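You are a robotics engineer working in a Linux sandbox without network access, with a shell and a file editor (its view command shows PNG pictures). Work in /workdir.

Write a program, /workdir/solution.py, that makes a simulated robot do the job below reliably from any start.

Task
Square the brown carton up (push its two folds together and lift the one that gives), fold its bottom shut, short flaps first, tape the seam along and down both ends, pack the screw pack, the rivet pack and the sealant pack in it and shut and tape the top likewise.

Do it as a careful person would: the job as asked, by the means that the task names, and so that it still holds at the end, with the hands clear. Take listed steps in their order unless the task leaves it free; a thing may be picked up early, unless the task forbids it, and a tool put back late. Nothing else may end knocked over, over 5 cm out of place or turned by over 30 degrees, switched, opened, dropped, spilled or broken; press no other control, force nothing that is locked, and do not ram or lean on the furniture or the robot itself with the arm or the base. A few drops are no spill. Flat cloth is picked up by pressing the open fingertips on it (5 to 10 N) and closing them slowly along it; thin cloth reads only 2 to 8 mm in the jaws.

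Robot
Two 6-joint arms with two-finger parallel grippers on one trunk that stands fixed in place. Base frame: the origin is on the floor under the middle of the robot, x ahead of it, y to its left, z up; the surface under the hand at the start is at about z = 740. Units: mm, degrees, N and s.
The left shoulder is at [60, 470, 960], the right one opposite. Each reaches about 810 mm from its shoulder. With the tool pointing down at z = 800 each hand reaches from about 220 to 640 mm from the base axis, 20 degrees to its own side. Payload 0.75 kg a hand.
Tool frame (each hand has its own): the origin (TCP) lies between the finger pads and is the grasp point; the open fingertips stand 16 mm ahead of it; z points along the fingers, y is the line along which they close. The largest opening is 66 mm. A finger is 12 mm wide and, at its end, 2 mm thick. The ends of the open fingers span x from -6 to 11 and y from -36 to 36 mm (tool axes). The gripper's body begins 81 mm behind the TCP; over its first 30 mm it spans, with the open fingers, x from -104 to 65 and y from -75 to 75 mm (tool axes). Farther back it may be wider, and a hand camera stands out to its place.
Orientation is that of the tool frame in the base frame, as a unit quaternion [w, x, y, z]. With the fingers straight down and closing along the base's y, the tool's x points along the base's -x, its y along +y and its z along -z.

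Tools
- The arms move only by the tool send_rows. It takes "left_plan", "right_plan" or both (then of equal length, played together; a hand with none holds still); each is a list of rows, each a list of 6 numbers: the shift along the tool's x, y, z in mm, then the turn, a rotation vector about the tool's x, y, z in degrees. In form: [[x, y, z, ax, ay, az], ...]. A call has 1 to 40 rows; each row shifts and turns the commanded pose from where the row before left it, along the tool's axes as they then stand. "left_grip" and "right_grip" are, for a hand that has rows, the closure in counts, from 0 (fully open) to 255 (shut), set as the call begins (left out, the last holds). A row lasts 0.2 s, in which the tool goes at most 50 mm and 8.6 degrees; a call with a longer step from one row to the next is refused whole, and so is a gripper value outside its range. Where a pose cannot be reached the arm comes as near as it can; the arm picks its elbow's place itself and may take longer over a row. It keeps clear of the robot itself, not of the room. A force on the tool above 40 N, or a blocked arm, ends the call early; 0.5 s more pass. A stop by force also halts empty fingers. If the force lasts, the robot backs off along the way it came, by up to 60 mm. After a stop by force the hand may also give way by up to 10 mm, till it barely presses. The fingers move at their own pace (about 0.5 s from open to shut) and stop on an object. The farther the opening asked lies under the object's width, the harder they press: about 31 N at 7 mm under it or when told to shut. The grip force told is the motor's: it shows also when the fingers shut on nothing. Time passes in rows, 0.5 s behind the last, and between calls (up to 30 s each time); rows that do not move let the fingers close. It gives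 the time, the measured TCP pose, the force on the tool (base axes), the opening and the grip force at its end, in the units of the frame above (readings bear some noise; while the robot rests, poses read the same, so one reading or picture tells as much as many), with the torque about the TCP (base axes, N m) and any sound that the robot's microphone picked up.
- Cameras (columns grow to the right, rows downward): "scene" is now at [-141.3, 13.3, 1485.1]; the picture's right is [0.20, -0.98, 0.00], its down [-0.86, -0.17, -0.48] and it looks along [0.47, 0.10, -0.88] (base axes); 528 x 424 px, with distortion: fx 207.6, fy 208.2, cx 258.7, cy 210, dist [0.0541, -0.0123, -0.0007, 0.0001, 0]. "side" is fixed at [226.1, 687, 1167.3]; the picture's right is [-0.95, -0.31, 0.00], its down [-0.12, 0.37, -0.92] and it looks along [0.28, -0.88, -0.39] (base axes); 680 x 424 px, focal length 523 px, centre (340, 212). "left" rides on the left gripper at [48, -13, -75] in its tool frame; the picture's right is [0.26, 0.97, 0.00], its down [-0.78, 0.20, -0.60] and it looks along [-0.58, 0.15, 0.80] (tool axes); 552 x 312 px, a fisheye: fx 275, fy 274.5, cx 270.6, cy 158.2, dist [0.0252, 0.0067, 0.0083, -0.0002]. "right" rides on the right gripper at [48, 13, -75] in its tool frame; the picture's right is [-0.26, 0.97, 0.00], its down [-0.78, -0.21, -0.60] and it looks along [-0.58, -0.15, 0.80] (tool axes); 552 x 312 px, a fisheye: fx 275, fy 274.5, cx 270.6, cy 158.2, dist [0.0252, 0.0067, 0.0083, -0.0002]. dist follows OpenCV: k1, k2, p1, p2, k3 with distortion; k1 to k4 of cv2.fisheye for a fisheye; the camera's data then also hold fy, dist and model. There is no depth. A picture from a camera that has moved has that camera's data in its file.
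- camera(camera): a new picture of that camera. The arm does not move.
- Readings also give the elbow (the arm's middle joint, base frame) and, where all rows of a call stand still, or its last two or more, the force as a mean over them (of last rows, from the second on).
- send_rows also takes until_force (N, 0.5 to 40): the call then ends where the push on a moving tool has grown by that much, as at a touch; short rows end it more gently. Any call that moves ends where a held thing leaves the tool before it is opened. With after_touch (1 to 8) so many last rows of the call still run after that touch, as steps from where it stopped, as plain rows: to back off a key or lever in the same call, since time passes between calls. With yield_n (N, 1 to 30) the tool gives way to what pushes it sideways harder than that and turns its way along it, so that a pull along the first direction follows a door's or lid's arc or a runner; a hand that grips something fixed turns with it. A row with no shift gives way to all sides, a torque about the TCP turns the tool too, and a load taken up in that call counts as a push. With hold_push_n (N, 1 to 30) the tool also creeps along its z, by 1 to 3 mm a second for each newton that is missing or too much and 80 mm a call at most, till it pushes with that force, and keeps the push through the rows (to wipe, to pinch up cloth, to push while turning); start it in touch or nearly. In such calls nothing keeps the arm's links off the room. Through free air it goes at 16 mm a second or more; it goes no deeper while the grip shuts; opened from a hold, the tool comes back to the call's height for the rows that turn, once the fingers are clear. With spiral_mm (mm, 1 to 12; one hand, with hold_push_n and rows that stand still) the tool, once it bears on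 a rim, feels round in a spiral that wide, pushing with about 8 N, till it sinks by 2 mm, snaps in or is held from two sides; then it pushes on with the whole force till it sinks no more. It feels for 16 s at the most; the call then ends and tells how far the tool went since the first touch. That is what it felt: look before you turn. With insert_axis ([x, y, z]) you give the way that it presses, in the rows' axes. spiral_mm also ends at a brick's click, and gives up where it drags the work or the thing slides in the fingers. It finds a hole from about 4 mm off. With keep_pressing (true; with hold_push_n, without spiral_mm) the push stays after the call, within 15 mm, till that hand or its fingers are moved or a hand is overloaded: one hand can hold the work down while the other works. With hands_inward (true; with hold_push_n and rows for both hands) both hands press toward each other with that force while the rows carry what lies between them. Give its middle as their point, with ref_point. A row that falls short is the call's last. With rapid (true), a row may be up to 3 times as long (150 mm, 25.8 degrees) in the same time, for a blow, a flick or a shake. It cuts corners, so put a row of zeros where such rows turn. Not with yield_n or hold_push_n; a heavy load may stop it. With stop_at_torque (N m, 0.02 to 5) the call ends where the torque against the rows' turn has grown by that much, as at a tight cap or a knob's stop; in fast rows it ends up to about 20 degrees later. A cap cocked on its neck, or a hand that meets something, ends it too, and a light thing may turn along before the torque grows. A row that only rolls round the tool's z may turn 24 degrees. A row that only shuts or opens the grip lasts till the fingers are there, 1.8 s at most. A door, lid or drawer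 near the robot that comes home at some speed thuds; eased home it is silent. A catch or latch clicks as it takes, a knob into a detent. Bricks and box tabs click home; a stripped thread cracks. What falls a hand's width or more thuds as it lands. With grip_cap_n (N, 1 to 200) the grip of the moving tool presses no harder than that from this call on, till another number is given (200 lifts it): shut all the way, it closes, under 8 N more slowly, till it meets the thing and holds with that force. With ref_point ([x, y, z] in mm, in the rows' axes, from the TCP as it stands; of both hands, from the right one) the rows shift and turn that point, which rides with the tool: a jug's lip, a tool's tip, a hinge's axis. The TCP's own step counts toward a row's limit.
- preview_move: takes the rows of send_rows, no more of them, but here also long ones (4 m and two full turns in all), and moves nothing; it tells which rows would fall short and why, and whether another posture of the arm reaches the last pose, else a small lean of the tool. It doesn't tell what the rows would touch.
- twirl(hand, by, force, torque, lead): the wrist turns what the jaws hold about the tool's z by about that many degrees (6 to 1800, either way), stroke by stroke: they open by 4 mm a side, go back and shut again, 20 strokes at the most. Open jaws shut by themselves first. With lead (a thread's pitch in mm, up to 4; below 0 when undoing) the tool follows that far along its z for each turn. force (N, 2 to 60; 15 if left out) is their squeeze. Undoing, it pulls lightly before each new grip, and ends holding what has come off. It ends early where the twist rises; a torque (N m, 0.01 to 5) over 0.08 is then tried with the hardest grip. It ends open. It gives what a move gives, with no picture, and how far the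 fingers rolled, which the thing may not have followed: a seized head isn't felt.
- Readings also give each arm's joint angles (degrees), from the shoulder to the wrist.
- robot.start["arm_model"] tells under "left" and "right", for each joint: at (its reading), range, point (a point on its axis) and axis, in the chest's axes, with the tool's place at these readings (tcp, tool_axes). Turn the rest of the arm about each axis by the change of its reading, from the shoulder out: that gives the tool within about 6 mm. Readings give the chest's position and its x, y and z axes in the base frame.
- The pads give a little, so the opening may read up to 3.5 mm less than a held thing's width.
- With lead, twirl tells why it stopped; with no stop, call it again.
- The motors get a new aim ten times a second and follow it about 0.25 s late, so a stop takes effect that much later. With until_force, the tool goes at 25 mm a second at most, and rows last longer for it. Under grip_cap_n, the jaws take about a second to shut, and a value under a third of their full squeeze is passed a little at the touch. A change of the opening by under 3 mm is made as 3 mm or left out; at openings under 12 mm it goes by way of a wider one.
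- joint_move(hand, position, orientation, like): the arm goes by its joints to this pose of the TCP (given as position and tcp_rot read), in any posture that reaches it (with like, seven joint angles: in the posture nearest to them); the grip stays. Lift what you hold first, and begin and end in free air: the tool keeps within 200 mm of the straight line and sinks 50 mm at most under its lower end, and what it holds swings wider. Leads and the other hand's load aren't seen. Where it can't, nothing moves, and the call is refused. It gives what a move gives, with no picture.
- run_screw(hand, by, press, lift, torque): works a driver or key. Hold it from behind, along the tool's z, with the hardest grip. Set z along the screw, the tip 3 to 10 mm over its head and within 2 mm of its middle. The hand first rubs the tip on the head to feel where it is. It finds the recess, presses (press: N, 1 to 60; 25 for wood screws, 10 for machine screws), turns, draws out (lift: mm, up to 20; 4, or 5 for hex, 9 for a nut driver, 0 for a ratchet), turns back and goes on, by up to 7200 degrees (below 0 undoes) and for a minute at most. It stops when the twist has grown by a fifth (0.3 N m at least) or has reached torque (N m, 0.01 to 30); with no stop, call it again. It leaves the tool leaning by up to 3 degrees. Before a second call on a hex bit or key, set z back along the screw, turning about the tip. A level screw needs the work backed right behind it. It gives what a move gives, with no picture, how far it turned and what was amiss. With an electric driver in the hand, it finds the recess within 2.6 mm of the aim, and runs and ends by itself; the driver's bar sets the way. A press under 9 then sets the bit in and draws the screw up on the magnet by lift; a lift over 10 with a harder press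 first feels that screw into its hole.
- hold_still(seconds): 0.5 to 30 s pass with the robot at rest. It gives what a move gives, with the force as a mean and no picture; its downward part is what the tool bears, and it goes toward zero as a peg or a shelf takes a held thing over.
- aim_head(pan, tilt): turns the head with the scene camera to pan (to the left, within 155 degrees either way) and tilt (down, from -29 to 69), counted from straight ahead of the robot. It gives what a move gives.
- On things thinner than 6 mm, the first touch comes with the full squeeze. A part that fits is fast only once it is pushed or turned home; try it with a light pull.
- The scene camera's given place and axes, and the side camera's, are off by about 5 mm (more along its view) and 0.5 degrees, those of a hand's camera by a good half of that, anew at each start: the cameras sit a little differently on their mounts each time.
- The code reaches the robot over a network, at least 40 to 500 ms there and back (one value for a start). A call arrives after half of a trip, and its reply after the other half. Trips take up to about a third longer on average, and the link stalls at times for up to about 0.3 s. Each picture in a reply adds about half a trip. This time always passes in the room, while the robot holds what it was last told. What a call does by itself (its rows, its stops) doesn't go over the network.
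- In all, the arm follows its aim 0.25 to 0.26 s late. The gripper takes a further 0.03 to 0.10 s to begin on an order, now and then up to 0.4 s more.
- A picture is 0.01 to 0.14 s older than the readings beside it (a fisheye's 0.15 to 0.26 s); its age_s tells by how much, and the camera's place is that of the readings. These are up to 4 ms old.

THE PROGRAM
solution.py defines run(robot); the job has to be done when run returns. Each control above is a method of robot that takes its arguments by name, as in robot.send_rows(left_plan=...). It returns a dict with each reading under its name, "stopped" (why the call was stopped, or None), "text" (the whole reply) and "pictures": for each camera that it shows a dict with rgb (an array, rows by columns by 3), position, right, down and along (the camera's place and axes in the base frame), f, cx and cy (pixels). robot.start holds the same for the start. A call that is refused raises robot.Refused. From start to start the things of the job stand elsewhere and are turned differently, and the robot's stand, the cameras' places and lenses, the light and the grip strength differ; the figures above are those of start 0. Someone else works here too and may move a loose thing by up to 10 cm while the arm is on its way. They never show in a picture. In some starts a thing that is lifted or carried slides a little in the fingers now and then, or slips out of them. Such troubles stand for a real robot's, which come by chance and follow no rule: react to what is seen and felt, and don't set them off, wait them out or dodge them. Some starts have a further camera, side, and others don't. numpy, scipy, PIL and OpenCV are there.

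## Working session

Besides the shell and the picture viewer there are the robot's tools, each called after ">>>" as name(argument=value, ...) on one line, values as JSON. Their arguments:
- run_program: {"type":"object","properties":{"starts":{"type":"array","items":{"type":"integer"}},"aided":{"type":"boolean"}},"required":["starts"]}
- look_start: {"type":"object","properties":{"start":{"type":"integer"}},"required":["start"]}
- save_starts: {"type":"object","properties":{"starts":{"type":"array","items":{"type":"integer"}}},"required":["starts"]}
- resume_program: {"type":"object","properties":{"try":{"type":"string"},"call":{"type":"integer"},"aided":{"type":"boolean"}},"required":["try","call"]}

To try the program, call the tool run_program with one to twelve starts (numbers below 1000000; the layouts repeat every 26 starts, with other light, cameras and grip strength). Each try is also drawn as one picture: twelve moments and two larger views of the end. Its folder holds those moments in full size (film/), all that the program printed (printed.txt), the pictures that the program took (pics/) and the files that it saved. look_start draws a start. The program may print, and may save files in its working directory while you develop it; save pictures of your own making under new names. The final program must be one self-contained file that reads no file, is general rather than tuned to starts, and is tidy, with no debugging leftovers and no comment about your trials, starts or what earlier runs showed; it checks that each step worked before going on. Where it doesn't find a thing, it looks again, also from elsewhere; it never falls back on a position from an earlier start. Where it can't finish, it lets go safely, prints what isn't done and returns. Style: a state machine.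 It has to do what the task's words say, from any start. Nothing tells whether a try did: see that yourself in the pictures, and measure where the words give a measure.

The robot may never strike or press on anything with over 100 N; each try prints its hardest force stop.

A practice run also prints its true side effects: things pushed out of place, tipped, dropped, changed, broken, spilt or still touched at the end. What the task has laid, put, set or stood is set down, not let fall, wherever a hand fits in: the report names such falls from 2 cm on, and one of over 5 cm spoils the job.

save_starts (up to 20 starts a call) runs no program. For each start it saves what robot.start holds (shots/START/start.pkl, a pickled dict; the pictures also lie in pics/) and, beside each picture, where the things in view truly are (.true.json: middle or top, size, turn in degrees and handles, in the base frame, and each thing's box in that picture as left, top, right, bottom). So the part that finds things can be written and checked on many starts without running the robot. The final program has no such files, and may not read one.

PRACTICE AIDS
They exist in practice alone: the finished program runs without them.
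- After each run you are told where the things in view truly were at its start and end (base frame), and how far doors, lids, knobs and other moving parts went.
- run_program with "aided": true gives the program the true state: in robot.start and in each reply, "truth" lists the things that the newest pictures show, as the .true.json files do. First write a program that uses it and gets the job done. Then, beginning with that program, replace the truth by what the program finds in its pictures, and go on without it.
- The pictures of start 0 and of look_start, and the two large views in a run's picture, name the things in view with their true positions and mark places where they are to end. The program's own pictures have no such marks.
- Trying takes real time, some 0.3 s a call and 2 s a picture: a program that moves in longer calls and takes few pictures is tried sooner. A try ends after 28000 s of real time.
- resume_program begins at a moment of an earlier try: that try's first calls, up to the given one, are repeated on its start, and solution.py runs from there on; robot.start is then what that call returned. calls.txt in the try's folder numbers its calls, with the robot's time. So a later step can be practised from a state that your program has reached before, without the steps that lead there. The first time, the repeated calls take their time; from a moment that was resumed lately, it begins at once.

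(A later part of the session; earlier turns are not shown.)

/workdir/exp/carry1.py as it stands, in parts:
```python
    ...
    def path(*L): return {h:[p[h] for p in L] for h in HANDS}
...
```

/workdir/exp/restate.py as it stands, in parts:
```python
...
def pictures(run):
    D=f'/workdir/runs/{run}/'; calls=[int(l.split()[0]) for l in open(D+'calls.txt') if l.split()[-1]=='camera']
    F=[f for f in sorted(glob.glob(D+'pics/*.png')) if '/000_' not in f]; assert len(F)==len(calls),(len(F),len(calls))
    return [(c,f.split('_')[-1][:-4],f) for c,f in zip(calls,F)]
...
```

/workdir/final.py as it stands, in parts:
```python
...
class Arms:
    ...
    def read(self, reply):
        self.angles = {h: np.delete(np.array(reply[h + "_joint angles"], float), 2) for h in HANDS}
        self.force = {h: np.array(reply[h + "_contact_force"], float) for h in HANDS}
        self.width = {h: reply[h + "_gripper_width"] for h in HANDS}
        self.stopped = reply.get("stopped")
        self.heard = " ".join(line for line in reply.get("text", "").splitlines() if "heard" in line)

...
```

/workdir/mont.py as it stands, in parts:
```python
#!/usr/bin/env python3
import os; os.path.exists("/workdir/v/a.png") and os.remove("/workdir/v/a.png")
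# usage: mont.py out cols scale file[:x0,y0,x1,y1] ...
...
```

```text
truly, at the start (base frame, mm): brown carton middle [489.0, -132.0, 742.0], turned -120.0 degrees; screw pack middle [387.0, 134.0, 760.0], turned -93.0 degrees; brown carton inside top [450.0, -110.0, 828.0], turned -120.0 degrees; rivet pack middle [421.0, 228.0, 758.0], turned -92.0 degrees; sealant pack middle [520.0, 119.0, 757.0], turned 143.0 degrees; brown carton front bottom flap middle [408.0, -86.0, 742.0], turned to 0.0 degrees (shut 90.0, open 0.0); brown carton back bottom flap middle [323.0, -233.0, 752.0], turned to 0.0 degrees (shut 90.0, open 0.0); brown carton left bottom flap middle [429.0, -57.0, 749.0], turned to 0.0 degrees (shut 90.0, open 0.0); brown carton right bottom flap middle [309.0, -265.0, 745.0], turned to -0.0 degrees (shut 90.0, open 0.0); brown carton back wall middle [405.0, -280.0, 752.0], turned to 178.0 degrees (shut 90.0, open 0.0); brown carton left wall middle [507.0, -102.0, 749.0], turned to 2.0 degrees (shut 90.0, open 0.0); brown carton front top flap middle [571.0, -179.0, 742.0], turned to 0.0 degrees (shut 90.0, open 0.0); brown carton left top flap middle [585.0, -147.0, 749.0], turned to 0.0 degrees (shut 90.0, open 0.0); brown carton back top flap middle [486.0, -327.0, 752.0], turned to 0.0 degrees (shut 90.0, open 0.0)
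truly, at the end (base frame, mm): brown carton middle [319.0, -188.0, 876.0], turned -71.0 degrees; screw pack middle [77.0, -89.0, 853.0], turned -90.0 degrees; brown carton inside top [401.0, -160.0, 921.0], turned -71.0 degrees; rivet pack middle [78.0, 1.0, 851.0], turned -90.0 degrees; sealant pack middle [79.0, 92.0, 850.0], turned 89.0 degrees; brown carton right bottom flap middle [429.0, -237.0, 924.0], turned to 88.8 degrees (shut 90.0, open 0.0); brown carton right wall middle [441.0, -278.0, 876.0], turned to 88.0 degrees (shut 90.0, open 0.0); brown carton front bottom flap middle [351.0, -177.0, 953.0], turned to 52.9 degrees (shut 90.0, open 0.0); brown carton back bottom flap middle [452.0, -149.0, 953.0], turned to 53.0 degrees (shut 90.0, open 0.0); red tape gun middle [285.0, -598.0, 781.0], turned 3.0 degrees; brown carton right top flap middle [441.0, -278.0, 787.0], turned to 0.4 degrees (shut 90.0, open 0.0)
truly, parts that move: brown carton front bottom flap turns from 90 (shut) to 0 (open) degrees: 0 at the start, -0.7 to 90.3 on the way, 52.9 at the end; brown carton back bottom flap turns from 90 (shut) to 0 (open) degrees: 0 at the start, -9.4 to 90.3 on the way, 53 at the end; brown carton left bottom flap turns from 90 (shut) to 0 (open) degrees: 0 at the start, 0 to 103.4 on the way, 88.8 at the end; brown carton right bottom flap turns from 90 (shut) to 0 (open) degrees: -0 at the start, -0 to 111.3 on the way, 88.8 at the end; brown carton back wall turns from 90 (shut) to 0 (open) degrees: 178 at the start, 90.3 to 178 on the way, 92 at the end; brown carton left wall turns from 90 (shut) to 0 (open) degrees: 2 at the start, 2 to 89.7 on the way, 88 at the end; brown carton front top flap turns from 90 (shut) to 0 (open) degrees: 0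 at the start, -1 to 6.1 on the way, 0.2 at the end; brown carton left top flap turns from 90 (shut) to 0 (open) degrees: 0 at the start, -0.3 to 0 on the way, -0.2 at the end
fetch_gun: the tape gun has not come along
retrieve_gun: the tape gun is no longer where it was
retrieve_gun: the tape gun is no longer where it was
retrieve_gun: the tape gun is no longer where it was
retrieve_gun: the tape gun is no longer where it was
retrieve_gun: the tape gun is no longer where it was
retrieve_gun: the tape gun is no longer where it was
retrieve_gun: the tape gun is no longer where it was
Traceback (most recent call last):
  File "solution.py", line 1859, in run
    Job(robot).run()
    ~~~~~~~~~~~~~~^^
  File "solution.py", line 1287, in run
    state = state()
  File "solution.py", line 1320, in recover
    if self.gun_home and self.gun_astray():
                         ~~~~~~~~~~~~~~~^^
  File "solution.py", line 1754, in gun_astray
    off = self.gun_home.inv() @ self.see_gun()
                                ~~~~~~~~~~~~^^
  File "solution.py", line 1145, in see_gun
    for view in self.views(self.things.get(GUN, on_bench(*GUN_PLACES[0], 0))):
                ~~~~~~~~~~^^^^^^^^^^^^^^^^^^^^^^^^^^^^^^^^^^^^^^^^^^^^^^^^^^^
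  File "solution.py", line 1111, in views
    view = self.look("scene")
  File "solution.py", line 1085, in look
    view.hide(ball for h in HANDS for ball in arm_balls(h, arms.joints(h), arms.width[h]))
    ~~~~~~~~~^^^^^^^^^^^^^^^^^^^^^^^^^^^^^^^^^^^^^^^^^^^^^^^^^^^^^^^^^^^^^^^^^^^^^^^^^^^^^
  File "solution.py", line 425, in hide
    cv2.circle(self.hidden, self.project(centre).round().astype(int).tolist(), int(radius * self.scale(centre) + 1), 1, -1)
    ~~~~~~~~~~^^^^^^^^^^^^^^^^^^^^^^^^^^^^^^^^^^^^^^^^^^^^^^^^^^^^^^^^^^^^^^^^^^^^^^^^^^^^^^^^^^^^^^^^^^^^^^^^^^^^^^^^^^^^^
cv2.error: OpenCV(4.12.0) :-1: error: (-5:Bad argument) in function 'circle'
> Overload resolution failed:
>  - Can't parse 'center'. Sequence item with index 0 has a wrong type
>  - Can't parse 'center'. Sequence item with index 0 has a wrong type

start 316: the program ran to its end; ended at 1048 s after 435 calls; force stops 0; side effects: none; picture: runs/136_start316/film.png
truly, at the start (base frame, mm): brown carton middle [463.0, -76.0, 742.0], turned -105.0 degrees; screw pack middle [347.0, 114.0, 760.0], turned 108.0 degrees; brown carton inside top [420.0, -64.0, 828.0], turned -105.0 degrees; rivet pack middle [449.0, 223.0, 758.0], turned -109.0 degrees; sealant pack middle [495.0, 122.0, 757.0], turned -85.0 degrees; brown carton back bottom flap middle [328.0, -215.0, 752.0], turned to 0.0 degrees (shut 90.0, open 0.0); brown carton back wall middle [419.0, -240.0, 752.0], turned to 178.0 degrees (shut 90.0, open 0.0); brown carton front bottom flap middle [372.0, -51.0, 742.0], turned to 0.0 degrees (shut 90.0, open 0.0); brown carton left bottom flap middle [385.0, -18.0, 749.0], turned to 0.0 degrees (shut 90.0, open 0.0); brown carton left wall middle [472.0, -42.0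, 749.0], turned to 2.0 degrees (shut 90.0, open 0.0); brown carton back top flap middle [509.0, -264.0, 752.0], turned to 0.0 degrees (shut 90.0, open 0.0); brown carton front top flap middle [553.0, -100.0, 742.0], turned to 0.0 degrees (shut 90.0, open 0.0); brown carton left top flap middle [559.0, -65.0, 749.0], turned to 0.0 degrees (shut 90.0, open 0.0); carton leaflet middle [752.0, 9.0, 873.0], turned -86.0 degrees; red tape gun middle [478.0, -518.0, 769.0], turned 1.0 degrees
truly, at the end (base frame, mm): brown carton middle [489.0, -139.0, 792.0], turned -77.0 degrees; screw pack middle [436.0, -95.0, 767.0], turned -163.0 degrees; brown carton inside top [405.0, -158.0, 748.0], turned -77.0 degrees; rivet pack middle [453.0, -209.0, 765.0], turned -167.0 degrees; sealant pack middle [375.0, -163.0, 764.0], turned 12.0 degrees; brown carton right top flap middle [421.0, -238.0, 839.0], turned to 90.0 degrees (shut 90.0, open 0.0); red tape gun middle [475.0, -523.0, 769.0], turned 1.0 degrees; brown carton right wall middle [432.0, -280.0, 792.0], turned to 87.7 degrees (shut 90.0, open 0.0); brown carton back top flap middle [363.0, -174.0, 843.0], turned to 90.2 degrees (shut 90.0, open 0.0)
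truly, parts that move: brown carton back bottom flap turns from 90 (shut) to 0 (open) degrees: 0 at the start, -7.8 to 90.3 on the way, 90 at the end; brown carton back wall turns from 90 (shut) to 0 (open) degrees: 178 at the start, 89.8 to 178 on the way, 92.3 at the end; brown carton front bottom flap turns from 90 (shut) to 0 (open) degrees: 0 at the start, -1.7 to 90.3 on the way, 90 at the end; brown carton left bottom flap turns from 90 (shut) to 0 (open) degrees: 0 at the start, 0 to 98 on the way, 89.7 at the end; brown carton left wall turns from 90 (shut) to 0 (open) degrees: 2 at the start, 2 to 90.2 on the way, 87.7 at the end; brown carton back top flap turns from 90 (shut) to 0 (open) degrees: 0 at the start, -2.1 to 90.3 on the way, 90.2 at the end; brown carton front top flap turns from 90 (shut) to 0 (open) degrees: 0 at the start, -3.2 to 90.3 on the way, 90.3 at the end; brown carton left top flap turns from 90 (shut) to 0 (open) degrees: 0 at the start, -0.1 to 101.3 on the way, 90 at the end

start 317: the program ran to its end; ended at 1343 s after 595 calls; force stops 0; side effects: none; picture: runs/136_start317/film.png
truly, at the start (base frame, mm): brown carton middle [507.0, -209.0, 742.0], turned -95.0 degrees; screw pack middle [311.0, 74.0, 760.0], turned 59.0 degrees; brown carton inside top [462.0, -205.0, 828.0], turned -95.0 degrees; rivet pack middle [382.0, 189.0, 758.0], turned -88.0 degrees; sealant pack middle [483.0, 64.0, 757.0], turned -86.0 degrees; brown carton left bottom flap middle [420.0, -166.0, 749.0], turned to 0.0 degrees (shut 90.0, open 0.0); brown carton front bottom flap middle [413.0, -201.0, 742.0], turned to 0.0 degrees (shut 90.0, open 0.0); brown carton left wall middle [510.0, -174.0, 749.0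], turned to 2.0 degrees (shut 90.0, open 0.0); brown carton back bottom flap middle [399.0, -370.0, 752.0], turned to 0.0 degrees (shut 90.0, open 0.0); brown carton right bottom flap middle [400.0, -406.0, 745.0], turned to -0.0 degrees (shut 90.0, open 0.0); brown carton back wall middle [493.0, -378.0, 752.0], turned to 178.0 degrees (shut 90.0, open 0.0); brown carton left top flap middle [599.0, -181.0, 749.0], turned to 0.0 degrees (shut 90.0, open 0.0); brown carton front top flap middle [600.0, -216.0, 742.0], turned to 0.0 degrees (shut 90.0, open 0.0); brown carton back top flap middle [586.0, -386.0, 752.0], turned to 0.0 degrees (shut 90.0, open 0.0); carton leaflet middle [744.0, -62.0, 873.0], turned -72.0 degrees
truly, at the end (base frame, mm): brown carton middle [492.0, -138.0, 792.0], turned -77.0 degrees; screw pack middle [437.0, -96.0, 767.0], turned -160.0 degrees; brown carton inside top [408.0, -158.0, 748.0], turned -77.0 degrees; rivet pack middle [456.0, -210.0, 765.0], turned -166.0 degrees; sealant pack middle [378.0, -163.0, 764.0], turned 12.0 degrees; brown carton right top flap middle [425.0, -238.0, 839.0], turned to 90.0 degrees (shut 90.0, open 0.0); red tape gun middle [458.0, -571.0, 769.0], turned 3.0 degrees; brown carton right wall middle [436.0, -279.0, 792.0], turned to 87.8 degrees (shut 90.0, open 0.0); brown carton back top flap middle [367.0, -174.0, 843.0], turned to 90.2 degrees (shut 90.0, open 0.0)
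truly, parts that move: brown carton left bottom flap turns from 90 (shut) to 0 (open) degrees: 0 at the start, 0 to 105.6 on the way, 89.7 at the end; brown carton front bottom flap turns from 90 (shut) to 0 (open) degrees: 0 at the start, -1.7 to 90.3 on the way, 90 at the end; brown carton left wall turns from 90 (shut) to 0 (open) degrees: 2 at the start, 2 to 90.4 on the way, 87.8 at the end; brown carton back bottom flap turns from 90 (shut) to 0 (open) degrees: 0 at the start, -7.7 to 90.3 on the way, 90 at the end; brown carton right bottom flap turns from 90 (shut) to 0 (open) degrees: -0 at the start, -0 to 100.3 on the way, 89.7 at the end; brown carton back wall turns from 90 (shut) to 0 (open) degrees: 178 at the start, 89.6 to 178 on the way, 92.2 at the end; brown carton left top flap turns from 90 (shut) to 0 (open) degrees: 0 at the start, -0.1 to 108.7 on the way, 90 at the end; brown carton front top flap turns from 90 (shut) to 0 (open) degrees: 0 at the start, -3.9 to 90.3 on the way, 90.3 at the end
clear_bench: the rivet pack has not come along

start 318: the program ran to its end; ended at 1002 s after 437 calls; force stops 0; side effects: none; picture: runs/136_start318/film.png
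truly, at the start (base frame, mm): brown carton middle [565.0, -321.0, 742.0], turned -89.0 degrees; screw pack middle [325.0, -59.0, 760.0], turned -176.0 degrees; brown carton inside top [520.0, -322.0, 829.0], turned -89.0 degrees; rivet pack middle [403.0, 58.0, 758.0], turned -75.0 degrees; sealant pack middle [571.0, -24.0, 757.0], turned 172.0 degrees; brown carton front bottom flap middle [471.0, -323.0, 742.0], turned to 0.1 degrees (shut 90.0, open 0.0); brown carton left bottom flap middle [474.0, -288.0, 749.0], turned to 0.0 degrees (shut 90.0, open 0.0); brown carton back bottom flap middle [474.0, -493.0, 752.0], turned to 0.0 degrees (shut 90.0, open 0.0); brown carton right bottom flap middle [479.0, -528.0, 745.0], turned to -0.0 degrees (shut 90.0, open 0.0); brown carton left wall middle [564.0, -286.0, 749.0], turned to 2.0 degrees (shut 90.0, open 0.0); brown carton back wall middle [568.0, -491.0, 752.0], turned to 178.0 degrees (shut 90.0, open 0.0); brown carton front top flap middle [659.0, -319.0, 742.0], turned to 0.0 degrees (shut 90.0, open 0.0); brown carton left top flap middle [654.0, -284.0, 749.0], turned to 0.0 degrees (shut 90.0, open 0.0); brown carton back top flap middle [662.0, -489.0, 752.0], turned to -0.0 degrees (shut 90.0, open 0.0); red tape gun middle [470.0, -688.0, 769.0], turned -5.0 degrees
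truly, at the end (base frame, mm): brown carton middle [492.0, -133.0, 792.0], turned -76.0 degrees; screw pack middle [430.0, -102.0, 767.0], turned 15.0 degrees; rivet pack middle [456.0, -207.0, 765.0], turned -163.0 degrees; sealant pack middle [372.0, -166.0, 764.0], turned -165.0 degrees; brown carton right top flap middle [426.0, -233.0, 839.0], turned to 90.0 degrees (shut 90.0, open 0.0); brown carton right wall middle [438.0, -275.0, 792.0], turned to 87.8 degrees (shut 90.0, open 0.0); brown carton back top flap middle [367.0, -170.0, 843.0], turned to 90.2 degrees (shut 90.0, open 0.0)
truly, parts that move: brown carton front bottom flap turns from 90 (shut) to 0 (open) degrees: 0.1 at the start, -0.8 to 90.3 on the way, 90 at the end; brown carton left bottom flap turns from 90 (shut) to 0 (open) degrees: 0 at the start, 0 to 110.2 on the way, 89.7 at the end; brown carton back bottom flap turns from 90 (shut) to 0 (open) degrees: 0 at the start, -9.2 to 90.3 on the way, 90 at the end; brown carton right bottom flap turns from 90 (shut) to 0 (open) degrees: -0 at the start, -0.5 to 109.4 on the way, 89.7 at the end; brown carton left wall turns from 90 (shut) to 0 (open) degrees: 2 at the start, 2 to 89.7 on the way, 87.8 at the end; brown carton back wall turns from 90 (shut) to 0 (open) degrees: 178 at the start, 90.3 to 178 on the way, 92.2 at the end; brown carton front top flap turns from 90 (shut) to 0 (open) degrees: 0 at the start, 0 to 90.3 on the way, 90.3 at the end; brown carton left top flap turns from 90 (shut) to 0 (open) degrees: 0 at the start, -0.3 to 110.8 on the way, 90 at the end

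start 319: the program ran to its end; ended at 679 s after 333 calls; force stops 1, the hardest at 56 N; side effects: parcel screws is still touched; parcel rivets is still touched; parcel sealant is still touched; picture: runs/136_start319/film.png
truly, at the start (base frame, mm): screw pack middle [332.0, -5.0, 760.0], turned -50.0 degrees; brown carton inside top [393.0, -226.0, 828.0], turned -87.0 degrees; rivet pack middle [457.0, 118.0, 758.0], turned -74.0 degrees; sealant pack middle [535.0, 8.0, 757.0], turned -88.0 degrees; brown carton back wall middle [446.0, -393.0, 752.0], turned to 178.0 degrees (shut 90.0, open 0.0); brown carton back bottom flap middle [352.0, -398.0, 752.0], turned to 0.0 degrees (shut 90.0, open 0.0); brown carton front bottom flap middle [344.0, -228.0, 742.0], turned to 0.0 degrees (shut 90.0, open 0.0); brown carton left wall middle [436.0, -189.0, 749.0], turned to 2.0 degrees (shut 90.0, open 0.0); brown carton left bottom flap middle [346.0, -193.0, 749.0], turned to 0.0 degrees (shut 90.0, open 0.0); brown carton right wall middle [448.0, -429.0, 745.0], turned to 2.0 degrees (shut 90.0, open 0.0); brown carton right bottom flap middle [358.0, -433.0, 745.0], turned to -0.0 degrees (shut 90.0, open 0.0); brown carton back top flap middle [540.0, -389.0, 752.0], turned to 0.0 degrees (shut 90.0, open 0.0); brown carton front top flap middle [531.0, -219.0, 742.0], turned to 0.0 degrees (shut 90.0, open 0.0); brown carton left top flap middle [526.0, -184.0, 749.0], turned to 0.0 degrees (shut 90.0, open 0.0); brown carton right top flap middle [538.0, -424.0, 745.0], turned to -0.0 degrees (shut 90.0, open 0.0); red tape gun middle [505.0, -610.0, 769.0], turned -8.0 degrees
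truly, at the end (base frame, mm): brown carton middle [290.0, -290.0, 864.0], turned 53.0 degrees; screw pack middle [80.0, -87.0, 853.0], turned -91.0 degrees; brown carton inside top [306.0, -194.0, 862.0], turned 53.0 degrees; rivet pack middle [81.0, 3.0, 851.0], turned -91.0 degrees; sealant pack middle [78.0, 93.0, 850.0], turned -92.0 degrees; brown carton right top flap middle [416.0, -272.0, 984.0], turned to 1.6 degrees (shut 90.0, open 0.0); brown carton right wall middle [344.0, -218.0, 985.0], turned to 88.9 degrees (shut 90.0, open 0.0); brown carton front top flap middle [368.0, -342.0, 864.0], turned to 5.6 degrees (shut 90.0, open 0.0); brown carton right bottom flap middle [303.0, -188.0, 942.0], turned to 85.0 degrees (shut 90.0, open 0.0); brown carton back top flap middle [470.0, -206.0, 863.0], turned to -0.6 degrees (shut 90.0, open 0.0); brown carton front bottom flap middle [239.0, -218.0, 863.0], turned to 38.5 degrees (shut 90.0, open 0.0); brown carton back wall middle [394.0, -151.0, 863.0], turned to 91.1 degrees (shut 90.0, open 0.0)
truly, parts that move: brown carton back wall turns from 90 (shut) to 0 (open) degrees: 178 at the start, 88.9 to 178 on the way, 91.1 at the end; brown carton back bottom flap turns from 90 (shut) to 0 (open) degrees: 0 at the start, -8.3 to 42.8 on the way, 17.7 at the end; brown carton front bottom flap turns from 90 (shut) to 0 (open) degrees: 0 at the start, -0.5 to 90.3 on the way, 38.5 at the end; brown carton left wall turns from 90 (shut) to 0 (open) degrees: 2 at the start, 2 to 91.1 on the way, 88.9 at the end; brown carton left bottom flap turns from 90 (shut) to 0 (open) degrees: 0 at the start, 0 to 101.2 on the way, 87.5 at the end; brown carton right wall turns from 90 (shut) to 0 (open) degrees: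 2 at the start, 2 to 91.1 on the way, 88.9 at the end; brown carton right bottom flap turns from 90 (shut) to 0 (open) degrees: -0 at the start, -0.4 to 108.4 on the way, 85 at the end; brown carton back top flap turns from 90 (shut) to 0 (open) degrees: 0 at the start, -10.4 to 0.8 on the way, -0.6 at the end
keep_shut: an arm was stopped on its way
recover: the carton cannot be made out
recover: the carton cannot be made out
recover: the carton cannot be made out
recover: the carton cannot be made out
recover: the carton cannot be made out
fold_long: the carton is not as it should be
recover: the carton cannot be made out
recover: the carton cannot be made out
recover: the carton cannot be made out
recover: the carton cannot be made out
Not done: shutting and taping its bottom, packing the screw pack, packing the rivet pack, packing the sealant pack, shutting and taping its top
```

```bash
cd /workdir && cat > exp/seq.py <<'X'
# seq.py RUN_startN first last: the calls with their lengths and pictures
import sys; sys.path.insert(0,'/workdir/exp')
from restate import *
run,a,b=sys.argv[1],int(sys.argv[2]),int(sys.argv[3]); P={c:(h,os.path.basename(f)[:3]) for c,h,f in pictures(run)}
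L=[l.split() for l in open(f'/workdir/runs/{run}/calls.txt')]; t=0; o=[]
for l in L:
    c=int(l[0]); d=float(l[1])-t; t=float(l[1])
    if a<=c<=b: o.append(f'[{c}:{P[c][0][0]}{P[c][1]}@{t:.0f}]' if c in P else f'{c}:{d:.1f}' if l[-1]=='send_rows' else f'{c}:{l[-1][:4]}')
print(' '.join(o))
X
cat > exp/sheet.py <<'X'
# sheet.py RUN_startN pic pic ...  (fNN for film frames) -> v/a.png
import sys,glob,cv2,numpy as np,os
I=[]
for n in sys.argv[1:]:
    if 'start' in n: run=n; continue
    f=sorted(glob.glob(f'/workdir/runs/{run}/film/{n[1:]}_*.png' if n[0]=='f' else f'/workdir/runs/{run}/pics/{int(n):03d}_*.png'))[0]; i=cv2.imread(f)
    i=cv2.resize(i[70:310,100:440],(408,288),interpolation=cv2.INTER_CUBIC) if i.shape[1]==528 else cv2.resize(i[:,55:497] if i.shape[1]==552 else i,(408,288),interpolation=cv2.INTER_AREA)
    cv2.putText(i,run[-3:]+' '+os.path.basename(f)[:-4],(2,14),0,.45,(0,255,255),1); I.append(i)
I+=[I[0]*0]*(-len(I)%3 if len(I)>3 else 0)
cv2.imwrite('/workdir/v/a.png',np.vstack([np.hstack(I[k:k+3]) for k in range(0,len(I),3)]))
X
python3 exp/seq.py 136_start319 150 225; ls runs/136_start319/film; echo; python3 exp/seq.py 136_start318 160 205
```

```text
[150:s178@304] 151:3.0 152:1.4 153:1.1 154:1.7 155:5.8 156:2.3 157:5.3 158:2.5 [159:s188@327] 160:1.4 161:1.4 [162:s191@330] 163:2.4 164:3.1 165:4.5 166:2.3 167:1.6 168:0.9 169:2.0 170:3.2 171:8.2 172:8.6 173:1.2 174:1.4 175:0.9 176:2.0 177:2.4 178:3.9 179:4.4 [180:s211@383] 181:aim_ [182:s213@385] 183:aim_ 184:2.8 185:0.9 186:1.8 187:1.8 188:1.3 189:1.4 190:2.6 191:3.9 [192:s223@402] 193:aim_ [194:s225@405] 195:aim_ 196:6.0 197:hold [198:l229@413] 199:5.0 200:3.8 201:hold [202:r233@423] 203:2.4 204:2.7 [205:s237@428] 206:aim_ [207:s239@431] 208:aim_ 209:6.0 210:hold [211:l243@439] 212:5.0 213:4.0 214:hold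 [215:r247@449] 216:2.5 217:2.7 [218:s251@454] 219:aim_ [220:s253@456] 221:aim_ 222:6.1 223:hold [224:l257@465] 225:5.1
00_0s.png
01_76s.png
02_142s.png
03_193s.png
04_288s.png
05_350s.png
06_431s.png
07_506s.png
08_557s.png
09_581s.png
10_631s.png
11_679s.png

[160:s191@337] 161:7.1 162:2.3 163:1.7 164:7.8 165:1.9 [166:s198@358] 167:3.7 168:2.5 169:5.3 170:2.7 [171:s203@372] 172:3.3 173:1.7 174:1.3 175:1.7 176:5.9 177:2.5 178:5.3 179:2.7 [180:s213@397] 181:1.6 182:1.5 [183:s216@400] 184:2.5 185:3.1 186:4.1 187:1.9 188:1.7 189:0.9 190:1.9 191:3.3 192:7.7 193:1.7 194:1.0 195:1.9 196:2.5 197:4.1 198:4.4 [199:s233@443] [200:s234@443] 201:7.1 202:2.3 203:hold [204:r238@454] 205:1.5
```

```bash
cd /workdir && python3 exp/sheet.py 136_start319 188 191 f05 211 223 f06
```

```text
(no output)
```

View /workdir/v/a.png

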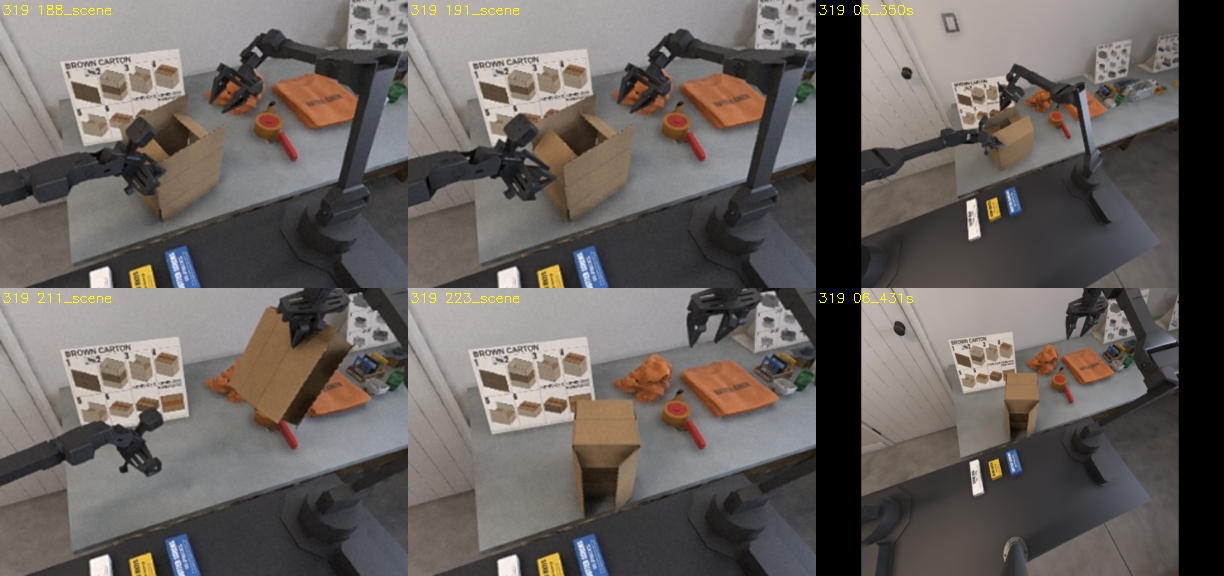

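```bash
cd /workdir && python3 exp/seq.py 136_start315 172 240; echo; python3 exp/seq.py 136_start312 345 780 | sed 's/ [0-9]*:hold//g; s/ [0-9]*:aim_//g' | python3 -c "
import sys,re
s=sys.stdin.read(); print(re.sub(r'(?<=[ ])(\d+):(\d+\.\d)(?= |$)',r'\2',s))"
```

```text
172:1.5 [173:s204@367] 174:2.7 175:3.1 176:4.1 177:2.4 178:1.6 179:1.2 180:1.9 181:3.3 182:7.8 183:1.5 184:1.0 185:1.9 186:2.5 187:4.1 188:4.0 [189:s222@410] [190:s223@411] 191:6.8 192:2.3 193:hold [194:r227@421] 195:1.6 196:hold [197:r230@424] 198:1.3 199:1.3 200:2.2 201:4.0 202:1.1 203:2.1 204:5.8 205:1.4 206:1.5 207:2.7 208:3.9 209:1.5 210:1.5 [211:s245@454] 212:8.9 213:hold [214:r248@464] 215:2.4 216:8.5 217:1.7 218:hold [219:r254@478] 220:1.6 221:hold [222:r257@481] 223:1.6 224:3.7 225:5.8 [226:s261@492] 227:8.4 228:hold [229:r264@502] 230:2.4 231:8.4 232:1.6 233:hold [234:r269@516] 235:1.6 236:hold [237:r273@519] 238:1.5 239:3.9 240:5.6

345:3.0 [347:r388@738] 3.1 [349:s390@741] 3.5 1.6 4.0 4.4 1.8 4.0 4.4 [357:s398@765] [358:s399@765] 7.2 2.2 [362:r403@776] 1.4 [365:r406@778] 1.2 1.2 2.0 3.6 [371:r412@787] 7.0 5.2 2.2 [376:r417@803] 3.5 1.6 0.8 1.2 1.2 1.2 8.6 4.8 3.1 2.6 4.0 8.7 1.0 0.8 0.9 0.8 0.9 0.9 0.7 0.8 0.8 0.8 0.8 0.8 0.8 2.0 7.9 3.2 4.2 2.6 [408:r451@876] 7.7 5.4 1.2 6.8 [413:s457@897] [414:s458@898] 3.7 [417:l461@903] 3.5 2.9 [421:r465@911] 3.1 [423:s467@914] 8.2 1.5 2.3 6.2 2.4 [429:s473@934] 4.7 1.8 2.0 6.3 2.4 [435:s479@952] 7.8 [437:s481@960] [438:s482@961] [439:s483@962] [440:s484@964] 6.3 1.0 [444:r488@972] 1.4 [447:r491@975] 1.2 1.1 2.2 2.0 1.8 [453:s497@983] 8.2 3.6 1.0 1.0 2.8 2.8 [460:s504@1002] 2.8 [463:r507@1006] 2.6 [465:s509@1009] [466:s510@1010] [467:s511@1012] 6.4 1.0 [471:r515@1020] 1.6 [474:r518@1023] 1.2 1.2 2.6 2.0 2.2 [480:s524@1032] 3.1 3.4 1.0 0.8 2.9 4.0 [487:s531@1048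] 2.7 [490:r534@1052] 2.6 [492:s536@1054] [493:s537@1056] 6.2 1.0 [497:r541@1064] 1.3 [500:r544@1067] 1.2 1.2 0.8 2.6 2.0 2.7 [507:s551@1077] 8.2 3.4 1.0 1.0 2.8 3.0 [514:s558@1097] 2.7 [517:r561@1101] 2.7 [519:s563@1103] 4.5 2.5 4.9 2.6 [524:s568@1118] [525:s569@1118] 2.5 3.0 3.8 1.8 1.5 2.4 1.6 0.9 1.8 3.2 7.7 1.4 1.0 1.7 2.5 4.0 4.4 [543:s587@1163] [544:s588@1164] 6.9 1.4 1.4 2.2 [550:r594@1177] 1.4 [553:r597@1179] 1.3 1.2 2.0 3.5 [559:r603@1188] 6.9 5.0 2.3 [564:r608@1204] 3.5 1.8 0.7 1.2 1.2 1.2 8.4 4.7 3.5 2.6 4.0 8.4 0.8 0.8 0.8 0.8 0.8 0.8 1.8 8.0 3.2 4.2 3.0 [589:r634@1271] 2.7 6.2 1.4 1.4 5.4 1.2 6.8 [597:s643@1296] [598:s644@1298] 4.2 [601:l647@1303] 4.1 1.4 1.4 3.2 [607:r653@1314] 3.2 [609:s655@1317] 3.8 2.0 4.3 4.4 2.0 4.0 4.4 [617:s663@1342] [618:s664@1343] 7.3 2.2 [622:r668@1353] 1.5 [625:r671@1356] 1.2 1.2 2.0 3.6 [631:r677@1365] 7.0 2.5 1.0 2.8 1.8 1.4 1.4 3.2 3.9 1.4 1.5 [643:s689@1393] 10.3 [646:r692@1405] 3.5 [649:s695@1412] 10.9 [653:r699@1426] 3.7 7.8 [657:l703@1439] 4.8 10.3 [661:r707@1455] 3.8 4.8 [665:r711@1465] 2.1 10.3 [669:r715@1478] 3.5 5.6 2.4 4.1 2.6 [675:s722@1496] [676:s723@1498] 3.1 2.4 [680:r727@1504] 1.5 [683:r730@1507] 1.3 1.2 2.0 3.6 3.8 [690:r737@1520] 7.5 5.5 2.0 6.8 [695:s742@1542] 2.1 [697:s744@1544] [698:s745@1545] [699:s746@1546] 4.1 [702:l749@1551] 4.1 3.2 [706:r753@1559] 3.3 [708:s755@1562] 3.8 1.8 4.0 4.4 1.8 4.0 4.4 [716:s763@1587] [717:s764@1587] 7.0 2.2 [721:r768@1598] 1.4 [724:r771@1600] 1.3 1.2 2.0 3.6 [730:r777@1609] 6.9 5.0 2.2 [735:r782@1624] 3.5 1.5 0.8 1.2 1.4 1.2 8.4 4.6 3.2 2.6 4.0 8.4 0.8 0.8 0.8 1.0 0.8 0.9 0.8 0.8 0.8 0.8 0.8 1.9 8.1 3.0 4.3 3.0 [765:r813@1696] 7.8 5.5 1.2 6.8 [770:s818@1717] [771:s819@1718] 4.3 [774:l822@1724] 4.1 3.2 [778:r826@1732] 3.3 [780:s828@1736]
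```

```bash
cd /workdir && python3 exp/seq.py 136_start312 200 347 | sed 's/ [0-9]*:hold//g; s/ [0-9]*:aim_//g' | python3 -c "
import sys,re
s=sys.stdin.read(); print(re.sub(r'(?<=[ ])(\d+):(\d+\.\d)(?= |$)',r'\2',s))"; python3 exp/sheet.py 136_start312 388 461 465 647 653 643 822 826 828; grep -n "def see_tape" -A22 src/senses.py
```

```text
[200:r233@404] 1.3 1.2 2.0 3.6 [206:r240@414] 6.9 5.0 2.2 [211:r245@429] 3.5 1.9 0.9 1.3 1.2 1.2 8.4 4.6 3.5 2.6 4.1 8.4 0.8 0.8 0.9 0.8 0.8 0.7 0.9 0.8 0.8 1.8 7.9 3.2 4.2 2.8 [239:r276@499] 7.7 5.4 1.4 6.8 [244:s282@520] [245:s283@521] 3.7 [248:l286@526] 3.3 1.3 1.4 3.1 [254:r292@536] 3.1 [256:s294@540] 3.5 1.8 4.1 4.6 2.0 4.0 4.4 [264:s302@564] [265:s303@564] 7.2 2.2 [269:r307@575] 1.5 [272:r310@578] 1.2 1.2 2.0 3.6 [278:r316@587] 6.9 5.1 2.2 [283:r322@602] 3.5 1.4 1.0 3.0 4.9 1.3 1.4 2.6 3.8 1.4 1.4 [295:s334@628] 9.5 [298:r337@638] 3.5 5.4 1.6 [303:r342@650] 1.7 [306:r345@653] 1.4 1.2 0.8 1.9 3.2 2.8 5.9 2.0 5.6 [316:s356@678] [317:s357@679] 2.8 2.2 [321:r361@685] 1.4 [324:r364@688] 1.2 1.2 2.0 3.6 3.8 [331:r371@701] 7.4 5.6 1.2 6.9 [336:s377@722] 2.0 [338:s379@724] [339:s380@725] [340:s381@726] 3.5 [343:l384@730] 3.3 3.0 [347:r388@738]

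157:    def see_tape(self, hand):
158-        """Whether tape runs from the middle of the seam and down the end wall on a hand's side: it is browner than card, or it glares."""
159-        top, s = self.carton.top(), OWN_SIDE[hand]
160-        view = self.look_from(hand, top @ (s * 240, 0, 100), top @ (s * 105, 0, -15))
161-
162-        def gain(image, places):
163-            pixels = view.project(top @ [[(s * x, y, z) for y in range(-75, 76, 5)] for x, z in places])
164-            values, card = sample(image, pixels), (sample(view.brown, pixels) > 0.11) & (np.abs(np.arange(-75, 76, 5)) > 40)
165-            return np.median(values[:, 11:20], axis=1) / np.median(np.r_[1, values[card]])
166-
167-        seam, wall = [(x, 2 * BOARD) for x in (5, 35, 70, 100)], [(END + 2, z) for z in (-10, -20, -30)]
168-        log("      tape", ints(100 * gain(view.brown, seam)), ints(100 * gain(view.light, seam)), ints(100 * gain(view.brown, wall)))
169-        return np.maximum(gain(view.brown, seam), gain(view.light, seam)).min() > 1.08 and gain(view.brown, wall).min() > 1.25
170-
171-    def recognise(self, shapes, reach, yaws):
172-        """Of (changes, meaning) finds the changes to the carton that explain its picture best, and tells their meaning."""
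173-        for view in self.views(self.carton.place):
174-            found = [(*find_carton(view, self.carton.but(**changes), reach, yaws, (-6, 6)), meaning) for changes, meaning in shapes]
175-            carton, share, meaning = max(found, key=lambda entry: support(view, entry[0]) * (1 + entry[1]))
176-            log("      recognise", *[f"{str(getattr(m, '__name__', m))[:8]}:{support(view, c):.0f}/{s:.2f}" for c, s, m in found])
177-            if share > 0.62:
178-                self.carton = carton
179-                return meaning
```

View /workdir/v/a.png

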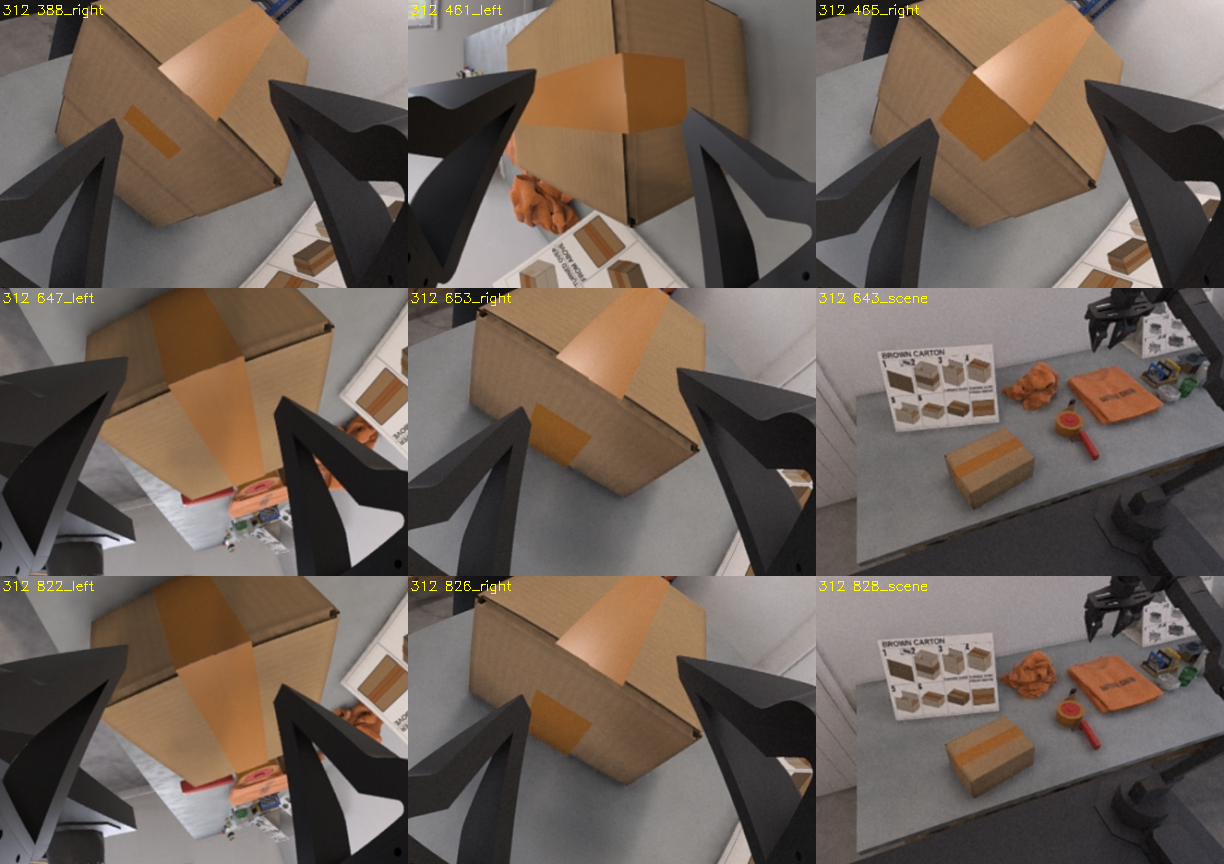

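```bash
cd /workdir && sed -n 10,36p exp/dev.py | cut -c1-260; for d in $(ls -d runs/*/ | sort -t/ -k2 -n | tail -120); do [ -f $d/log.txt ] && grep -aq "tape_right_end" $d/log.txt && echo $d; done | tail -14 | tr '\n' ' '; grep -n "def rolling" -A22 src/flaps.py; grep -n "AT_WALL =\|ROLLER_RADIUS =\|AT_WALL, \|PAD_TWIST" src/flaps.py src/shapes.py
```

```text
    """counts and logs the calls, keeps pictures with the calibrated state"""
    def __init__(s,robot): s.r=robot; s.start=robot.start; s.Refused=robot.Refused; s.n=0; s.job=None; s.seen={}; s.quiet=False; s.ex=[]; s.clock=0
    def __getattr__(s,name):
        def call(**kw):
            r=getattr(s.r,name)(**kw); s.n+=1; j=s.job
            if name=='camera':
                c=kw['camera']; p=r['pictures'][c]; T=r.get('truth') or []
                T={t['name'].replace('brown carton ',''):t for t in (T['things'] if isinstance(T,dict) else T)}; s.seen.update(T)
                cv2.imwrite(f'p{s.n:03d}_{c}.png',np.asarray(p['rgb'])[:,:,::-1])
                pickle.dump(dict(pic=p,truth=T,cam=c,at={h:j.arms.at(h) for h in HANDS},q={h:j.arms.joints(h) for h in HANDS},w=j.arms.width,state=state(j)[0]),open(f'p{s.n:03d}_{c}.pkl','wb'))
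            elif name=='send_rows':
                s.seen={}; s.clock=r['clock']; s.last=r
                s.ex+=[l.replace('the force on the tool ','').split('; the comm')[0].replace('approached as far as the arm can','').replace(' (1 is at the shoulder)','').replace('(the readings are from after the stop)','') for l in r['text'].split('\n') if not
            return r
        return call
def ints(v): return '['+' '.join(str(int(round(x))) for x in v)+']'
_move=Arms.move
def _logged(a,*p,**k):
    P=a.robot; P.ex=[]; ok=_move(a,*p,**k); o=f"#{P.n} t{P.clock:.0f}"
    for h in HANDS:
        if h in k or h in (k.get('grip') or {}):
            T,G=a.at(h),a.aim(h); o+=f" {h[0].upper()}{ints(T.p)} e{ints(T.p-G.p)} a{np.linalg.norm(rotvec(G.R.T@T.R)):.0f} F{ints(a.force[h])} w{a.width[h]:.0f}"+(f" g{P.last.get(h+'_grasp_force',0):.0f}" if a.opening[h]==0 and a.width[h]>10 else '')
            if ok: open('joints2.txt','a').write(json.dumps([h,P.n,a.goal[h].tolist(),a.joints(h).tolist(),a.give[h].tolist(),a.drift[h].tolist(),a.force[h].tolist()])+'\n')
    if any(P.ex) or not P.quiet: log(o,*P.ex)
    return ok
Arms.move=_logged
def state(j): return {k:v for k,v in j.__dict__.items() if k not in('robot','arms')},{k:v for k,v in j.arms.__dict__.items() if k in('zero','command','angles','goal','give','drift','unsettled','friction')}
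runs/105_start224/ runs/105_start226/ runs/105_start227/ runs/105_start229/ runs/105_start230/ runs/105_start231/ runs/105_start232/ runs/105_start240/ runs/105_start242/ runs/105_start31/ runs/109_start228/ 128:def rolling(top, seat, twist, x, z, lean, push=(0, 0)):
129-    """The gun's roller lies across the seam at x, z over the shut flaps and pushes along x and z; its handle leans to the left."""
130-    R, roller = top.R @ axes(-Y, x=(sind(lean), 0, -cosd(lean))), top @ (x, 0, z + 1.5 * BOARD)
131-    gun = Pose(roller - R @ ROLLER, R)
132-    tool = holding_gun(gun, *seat).about(gun @ GUN_HANDLE, R[:, 2], twist)
133-    return tool.pushing(GUN_WEIGHT * Z, gun @ GUN_BALANCE).pushing(top.R @ (push[0], 0, push[1]), roller)
134-
135-
136-def roller_height(top, tool, seat, twist):
137-    gun = tool @ holding_gun(Pose(), *seat).inv()
138-    return (gun.about(gun @ GUN_HANDLE, gun.R[:, 2], -twist) @ ROLLER - top.p)[2] - 1.5 * BOARD
src/flaps.py:6:ROLLER, ROLLER_RADIUS = vec(141.5, -51, 0), 12.5      # these points are in the tape gun's frame
src/flaps.py:7:AT_WALL = END + BOARD / 2 + ROLLER_RADIUS
src/flaps.py:9:PAD_TWIST = 3.5                                       # degrees of the gun's twist that prise the fingers apart by 1 mm
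```

```bash
cd /workdir && for d in runs/105_start224 runs/105_start226 runs/105_start230; do echo $d; grep -a -A11 "^-- tape_right_end" $d/log.txt | cut -c1-170 | grep -av "truth@\|^--$" | head -24; done
```

```text
runs/105_start224
-- tape_right_end
#247 t485 R[473 -491 990] e[-2 -2 -4] a1 F[0 1 0] w22 g33
#248 t486 R[465 -461 989] e[-2 -1 -5] a1 F[5 -4 -8] w22 g33 heard: rip
#249 t487 R[465 -460 990] e[-2 0 -4] a1 F[4 -6 -5] w22 g32
#250 t488 R[463 -458 1000] e[-4 2 -7] a1 F[2 -6 -9] w22 g33
#251 t490 R[463 -458 1013] e[-4 2 -7] a1 F[0 -6 -10] w22 g33 heard: rip
#252 t491 R[464 -456 1029] e[-3 4 -4] a1 F[1 -4 -10] w22 g33 heard: rip
== checkpoint 253 after tape_right_end
-- tape_seam
#254 t500 R[432 -317 1126] e[1 0 1] a1 F[0 -2 7] w22 g33 heard: rip
#255 t505 R[405 -215 1127] e[1 1 0] a1 F[0 -1 5] w22 g33 heard: rip, rip, rip
-- tape_right_end
#451 t894 R[471 -471 912] e[-2 1 1] a0 F[-1 2 0] w22 g33
#452 t896 R[465 -444 910] e[-1 -1 -1] a0 F[3 -4 -4] w22 g33
#453 t897 R[464 -443 910] e[-1 0 -1] a1 F[4 -8 -6] w22 g33 heard: rip
#454 t898 R[464 -440 922] e[-1 3 -3] a1 F[4 -5 -11] w22 g33 heard: rip
#455 t899 R[465 -440 936] e[-1 4 -2] a1 F[5 -5 -11] w22 g34
#456 t900 R[465 -440 946] e[-1 4 -2] a1 F[4 -4 -10] w22 g33 heard: rip
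== checkpoint 457 after tape_right_end
-- tape_seam
#458 t909 R[427 -299 1044] e[-1 -1 1] a0 F[-2 -2 7] w22 g33 heard: rip
#459 t914 R[399 -199 1046] e[-1 -1 0] a0 F[-2 -2 5] w22 g33 heard: rip, rip, rip
runs/105_start226
-- tape_right_end
#223 t499 R[464 -493 997] e[2 -2 2] a1 F[0 1 -1] w22 g22
#224 t501 R[455 -462 994] e[1 0 -1] a1 F[4 -5 -6] w22 g22
#225 t502 R[455 -460 995] e[0 2 0] a0 F[4 -5 -9] w22 g22 heard: rip
#226 t503 R[453 -456 1004] e[-1 6 -4] a1 F[3 -5 -9] w23 g22
#227 t504 R[452 -456 1017] e[-2 6 -4] a1 F[2 -4 -10] w24 g22
#228 t506 R[454 -457 1031] e[0 5 -3] a1 F[2 -4 -11] w24 g22 heard: rip
== checkpoint 229 after tape_right_end
-- tape_seam
#230 t516 R[417 -319 1131] e[2 0 6] a1 F[0 -1 7] w22 g22 heard: rip
#231 t521 R[389 -215 1133] e[1 2 -1] a0 F[-2 -3 6] w22 g22 heard: rip, rip
-- tape_right_end
#428 t950 R[476 -469 913] e[-2 0 2] a0 F[-2 1 0] w22 g22
#429 t952 R[471 -440 912] e[0 1 1] a0 F[3 -4 -1] w22 g22
#430 t953 R[469 -437 911] e[-1 4 0] a0 F[2 -5 -5] w22 g22 heard: rip
#431 t954 R[469 -433 921] e[-1 8 -3] a1 F[4 -5 -10] w23 g21
#432 t956 R[470 -433 935] e[-1 8 -2] a1 F[4 -4 -12] w24 g22
#433 t957 R[470 -433 947] e[-1 8 -3] a1 F[4 -4 -9] w24 g22 heard: rip
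== checkpoint 434 after tape_right_end
-- tape_seam
#435 t967 R[435 -296 1047] e[3 0 5] a1 F[-1 -4 11] w22 g22 heard: rip
#436 t972 R[405 -192 1049] e[-1 3 0] a0 F[-3 -3 6] w22 g22 heard: rip, rip, rip
runs/105_start230
-- tape_right_end
#215 t455 R[463 -495 999] e[1 -2 3] a0 F[0 0 -1] w22 g33
#216 t457 R[457 -463 996] e[1 0 1] a1 F[5 -3 -8] w22 g33
#217 t458 R[457 -463 997] e[1 1 1] a1 F[3 -6 -9] w22 g33
#218 t459 R[455 -461 1005] e[-1 3 -3] a1 F[2 -4 -10] w22 g33 heard: rip
#219 t461 R[455 -460 1018] e[-1 3 -3] a1 F[2 -5 -11] w22 g33
#220 t462 R[455 -459 1028] e[0 4 -3] a1 F[2 -4 -10] w22 g33
== checkpoint 221 after tape_right_end
-- tape_seam
#222 t471 R[423 -318 1126] e[2 0 -1] a1 F[1 -1 6] w22 g33 heard: rip
#223 t476 R[397 -218 1128] e[0 -2 0] a0 F[-2 -2 4] w22 g33 heard: rip, rip
-- tape_right_end
#413 t893 R[467 -471 909] e[-3 -2 -1] a1 F[-2 1 0] w22 g33
#414 t895 R[461 -441 906] e[-1 -1 -4] a1 F[2 -4 -5] w22 g33
#415 t896 R[459 -439 906] e[-3 1 -5] a1 F[3 -5 -4] w22 g33 heard: rip
#416 t897 R[460 -437 921] e[-2 3 -2] a1 F[4 -5 -11] w22 g33 heard: rip
#417 t899 R[460 -436 934] e[-3 4 -2] a1 F[4 -5 -12] w22 g33
#418 t900 R[460 -436 946] e[-2 4 -2] a1 F[4 -4 -11] w22 g33 heard: rip
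== checkpoint 419 after tape_right_end
-- tape_seam
#420 t910 R[427 -296 1042] e[0 0 1] a1 F[-1 -2 8] w22 g33 heard: rip
#421 t914 R[399 -192 1044] e[-2 2 0] a0 F[-1 -2 5] w22 g33 heard: rip, rip
```

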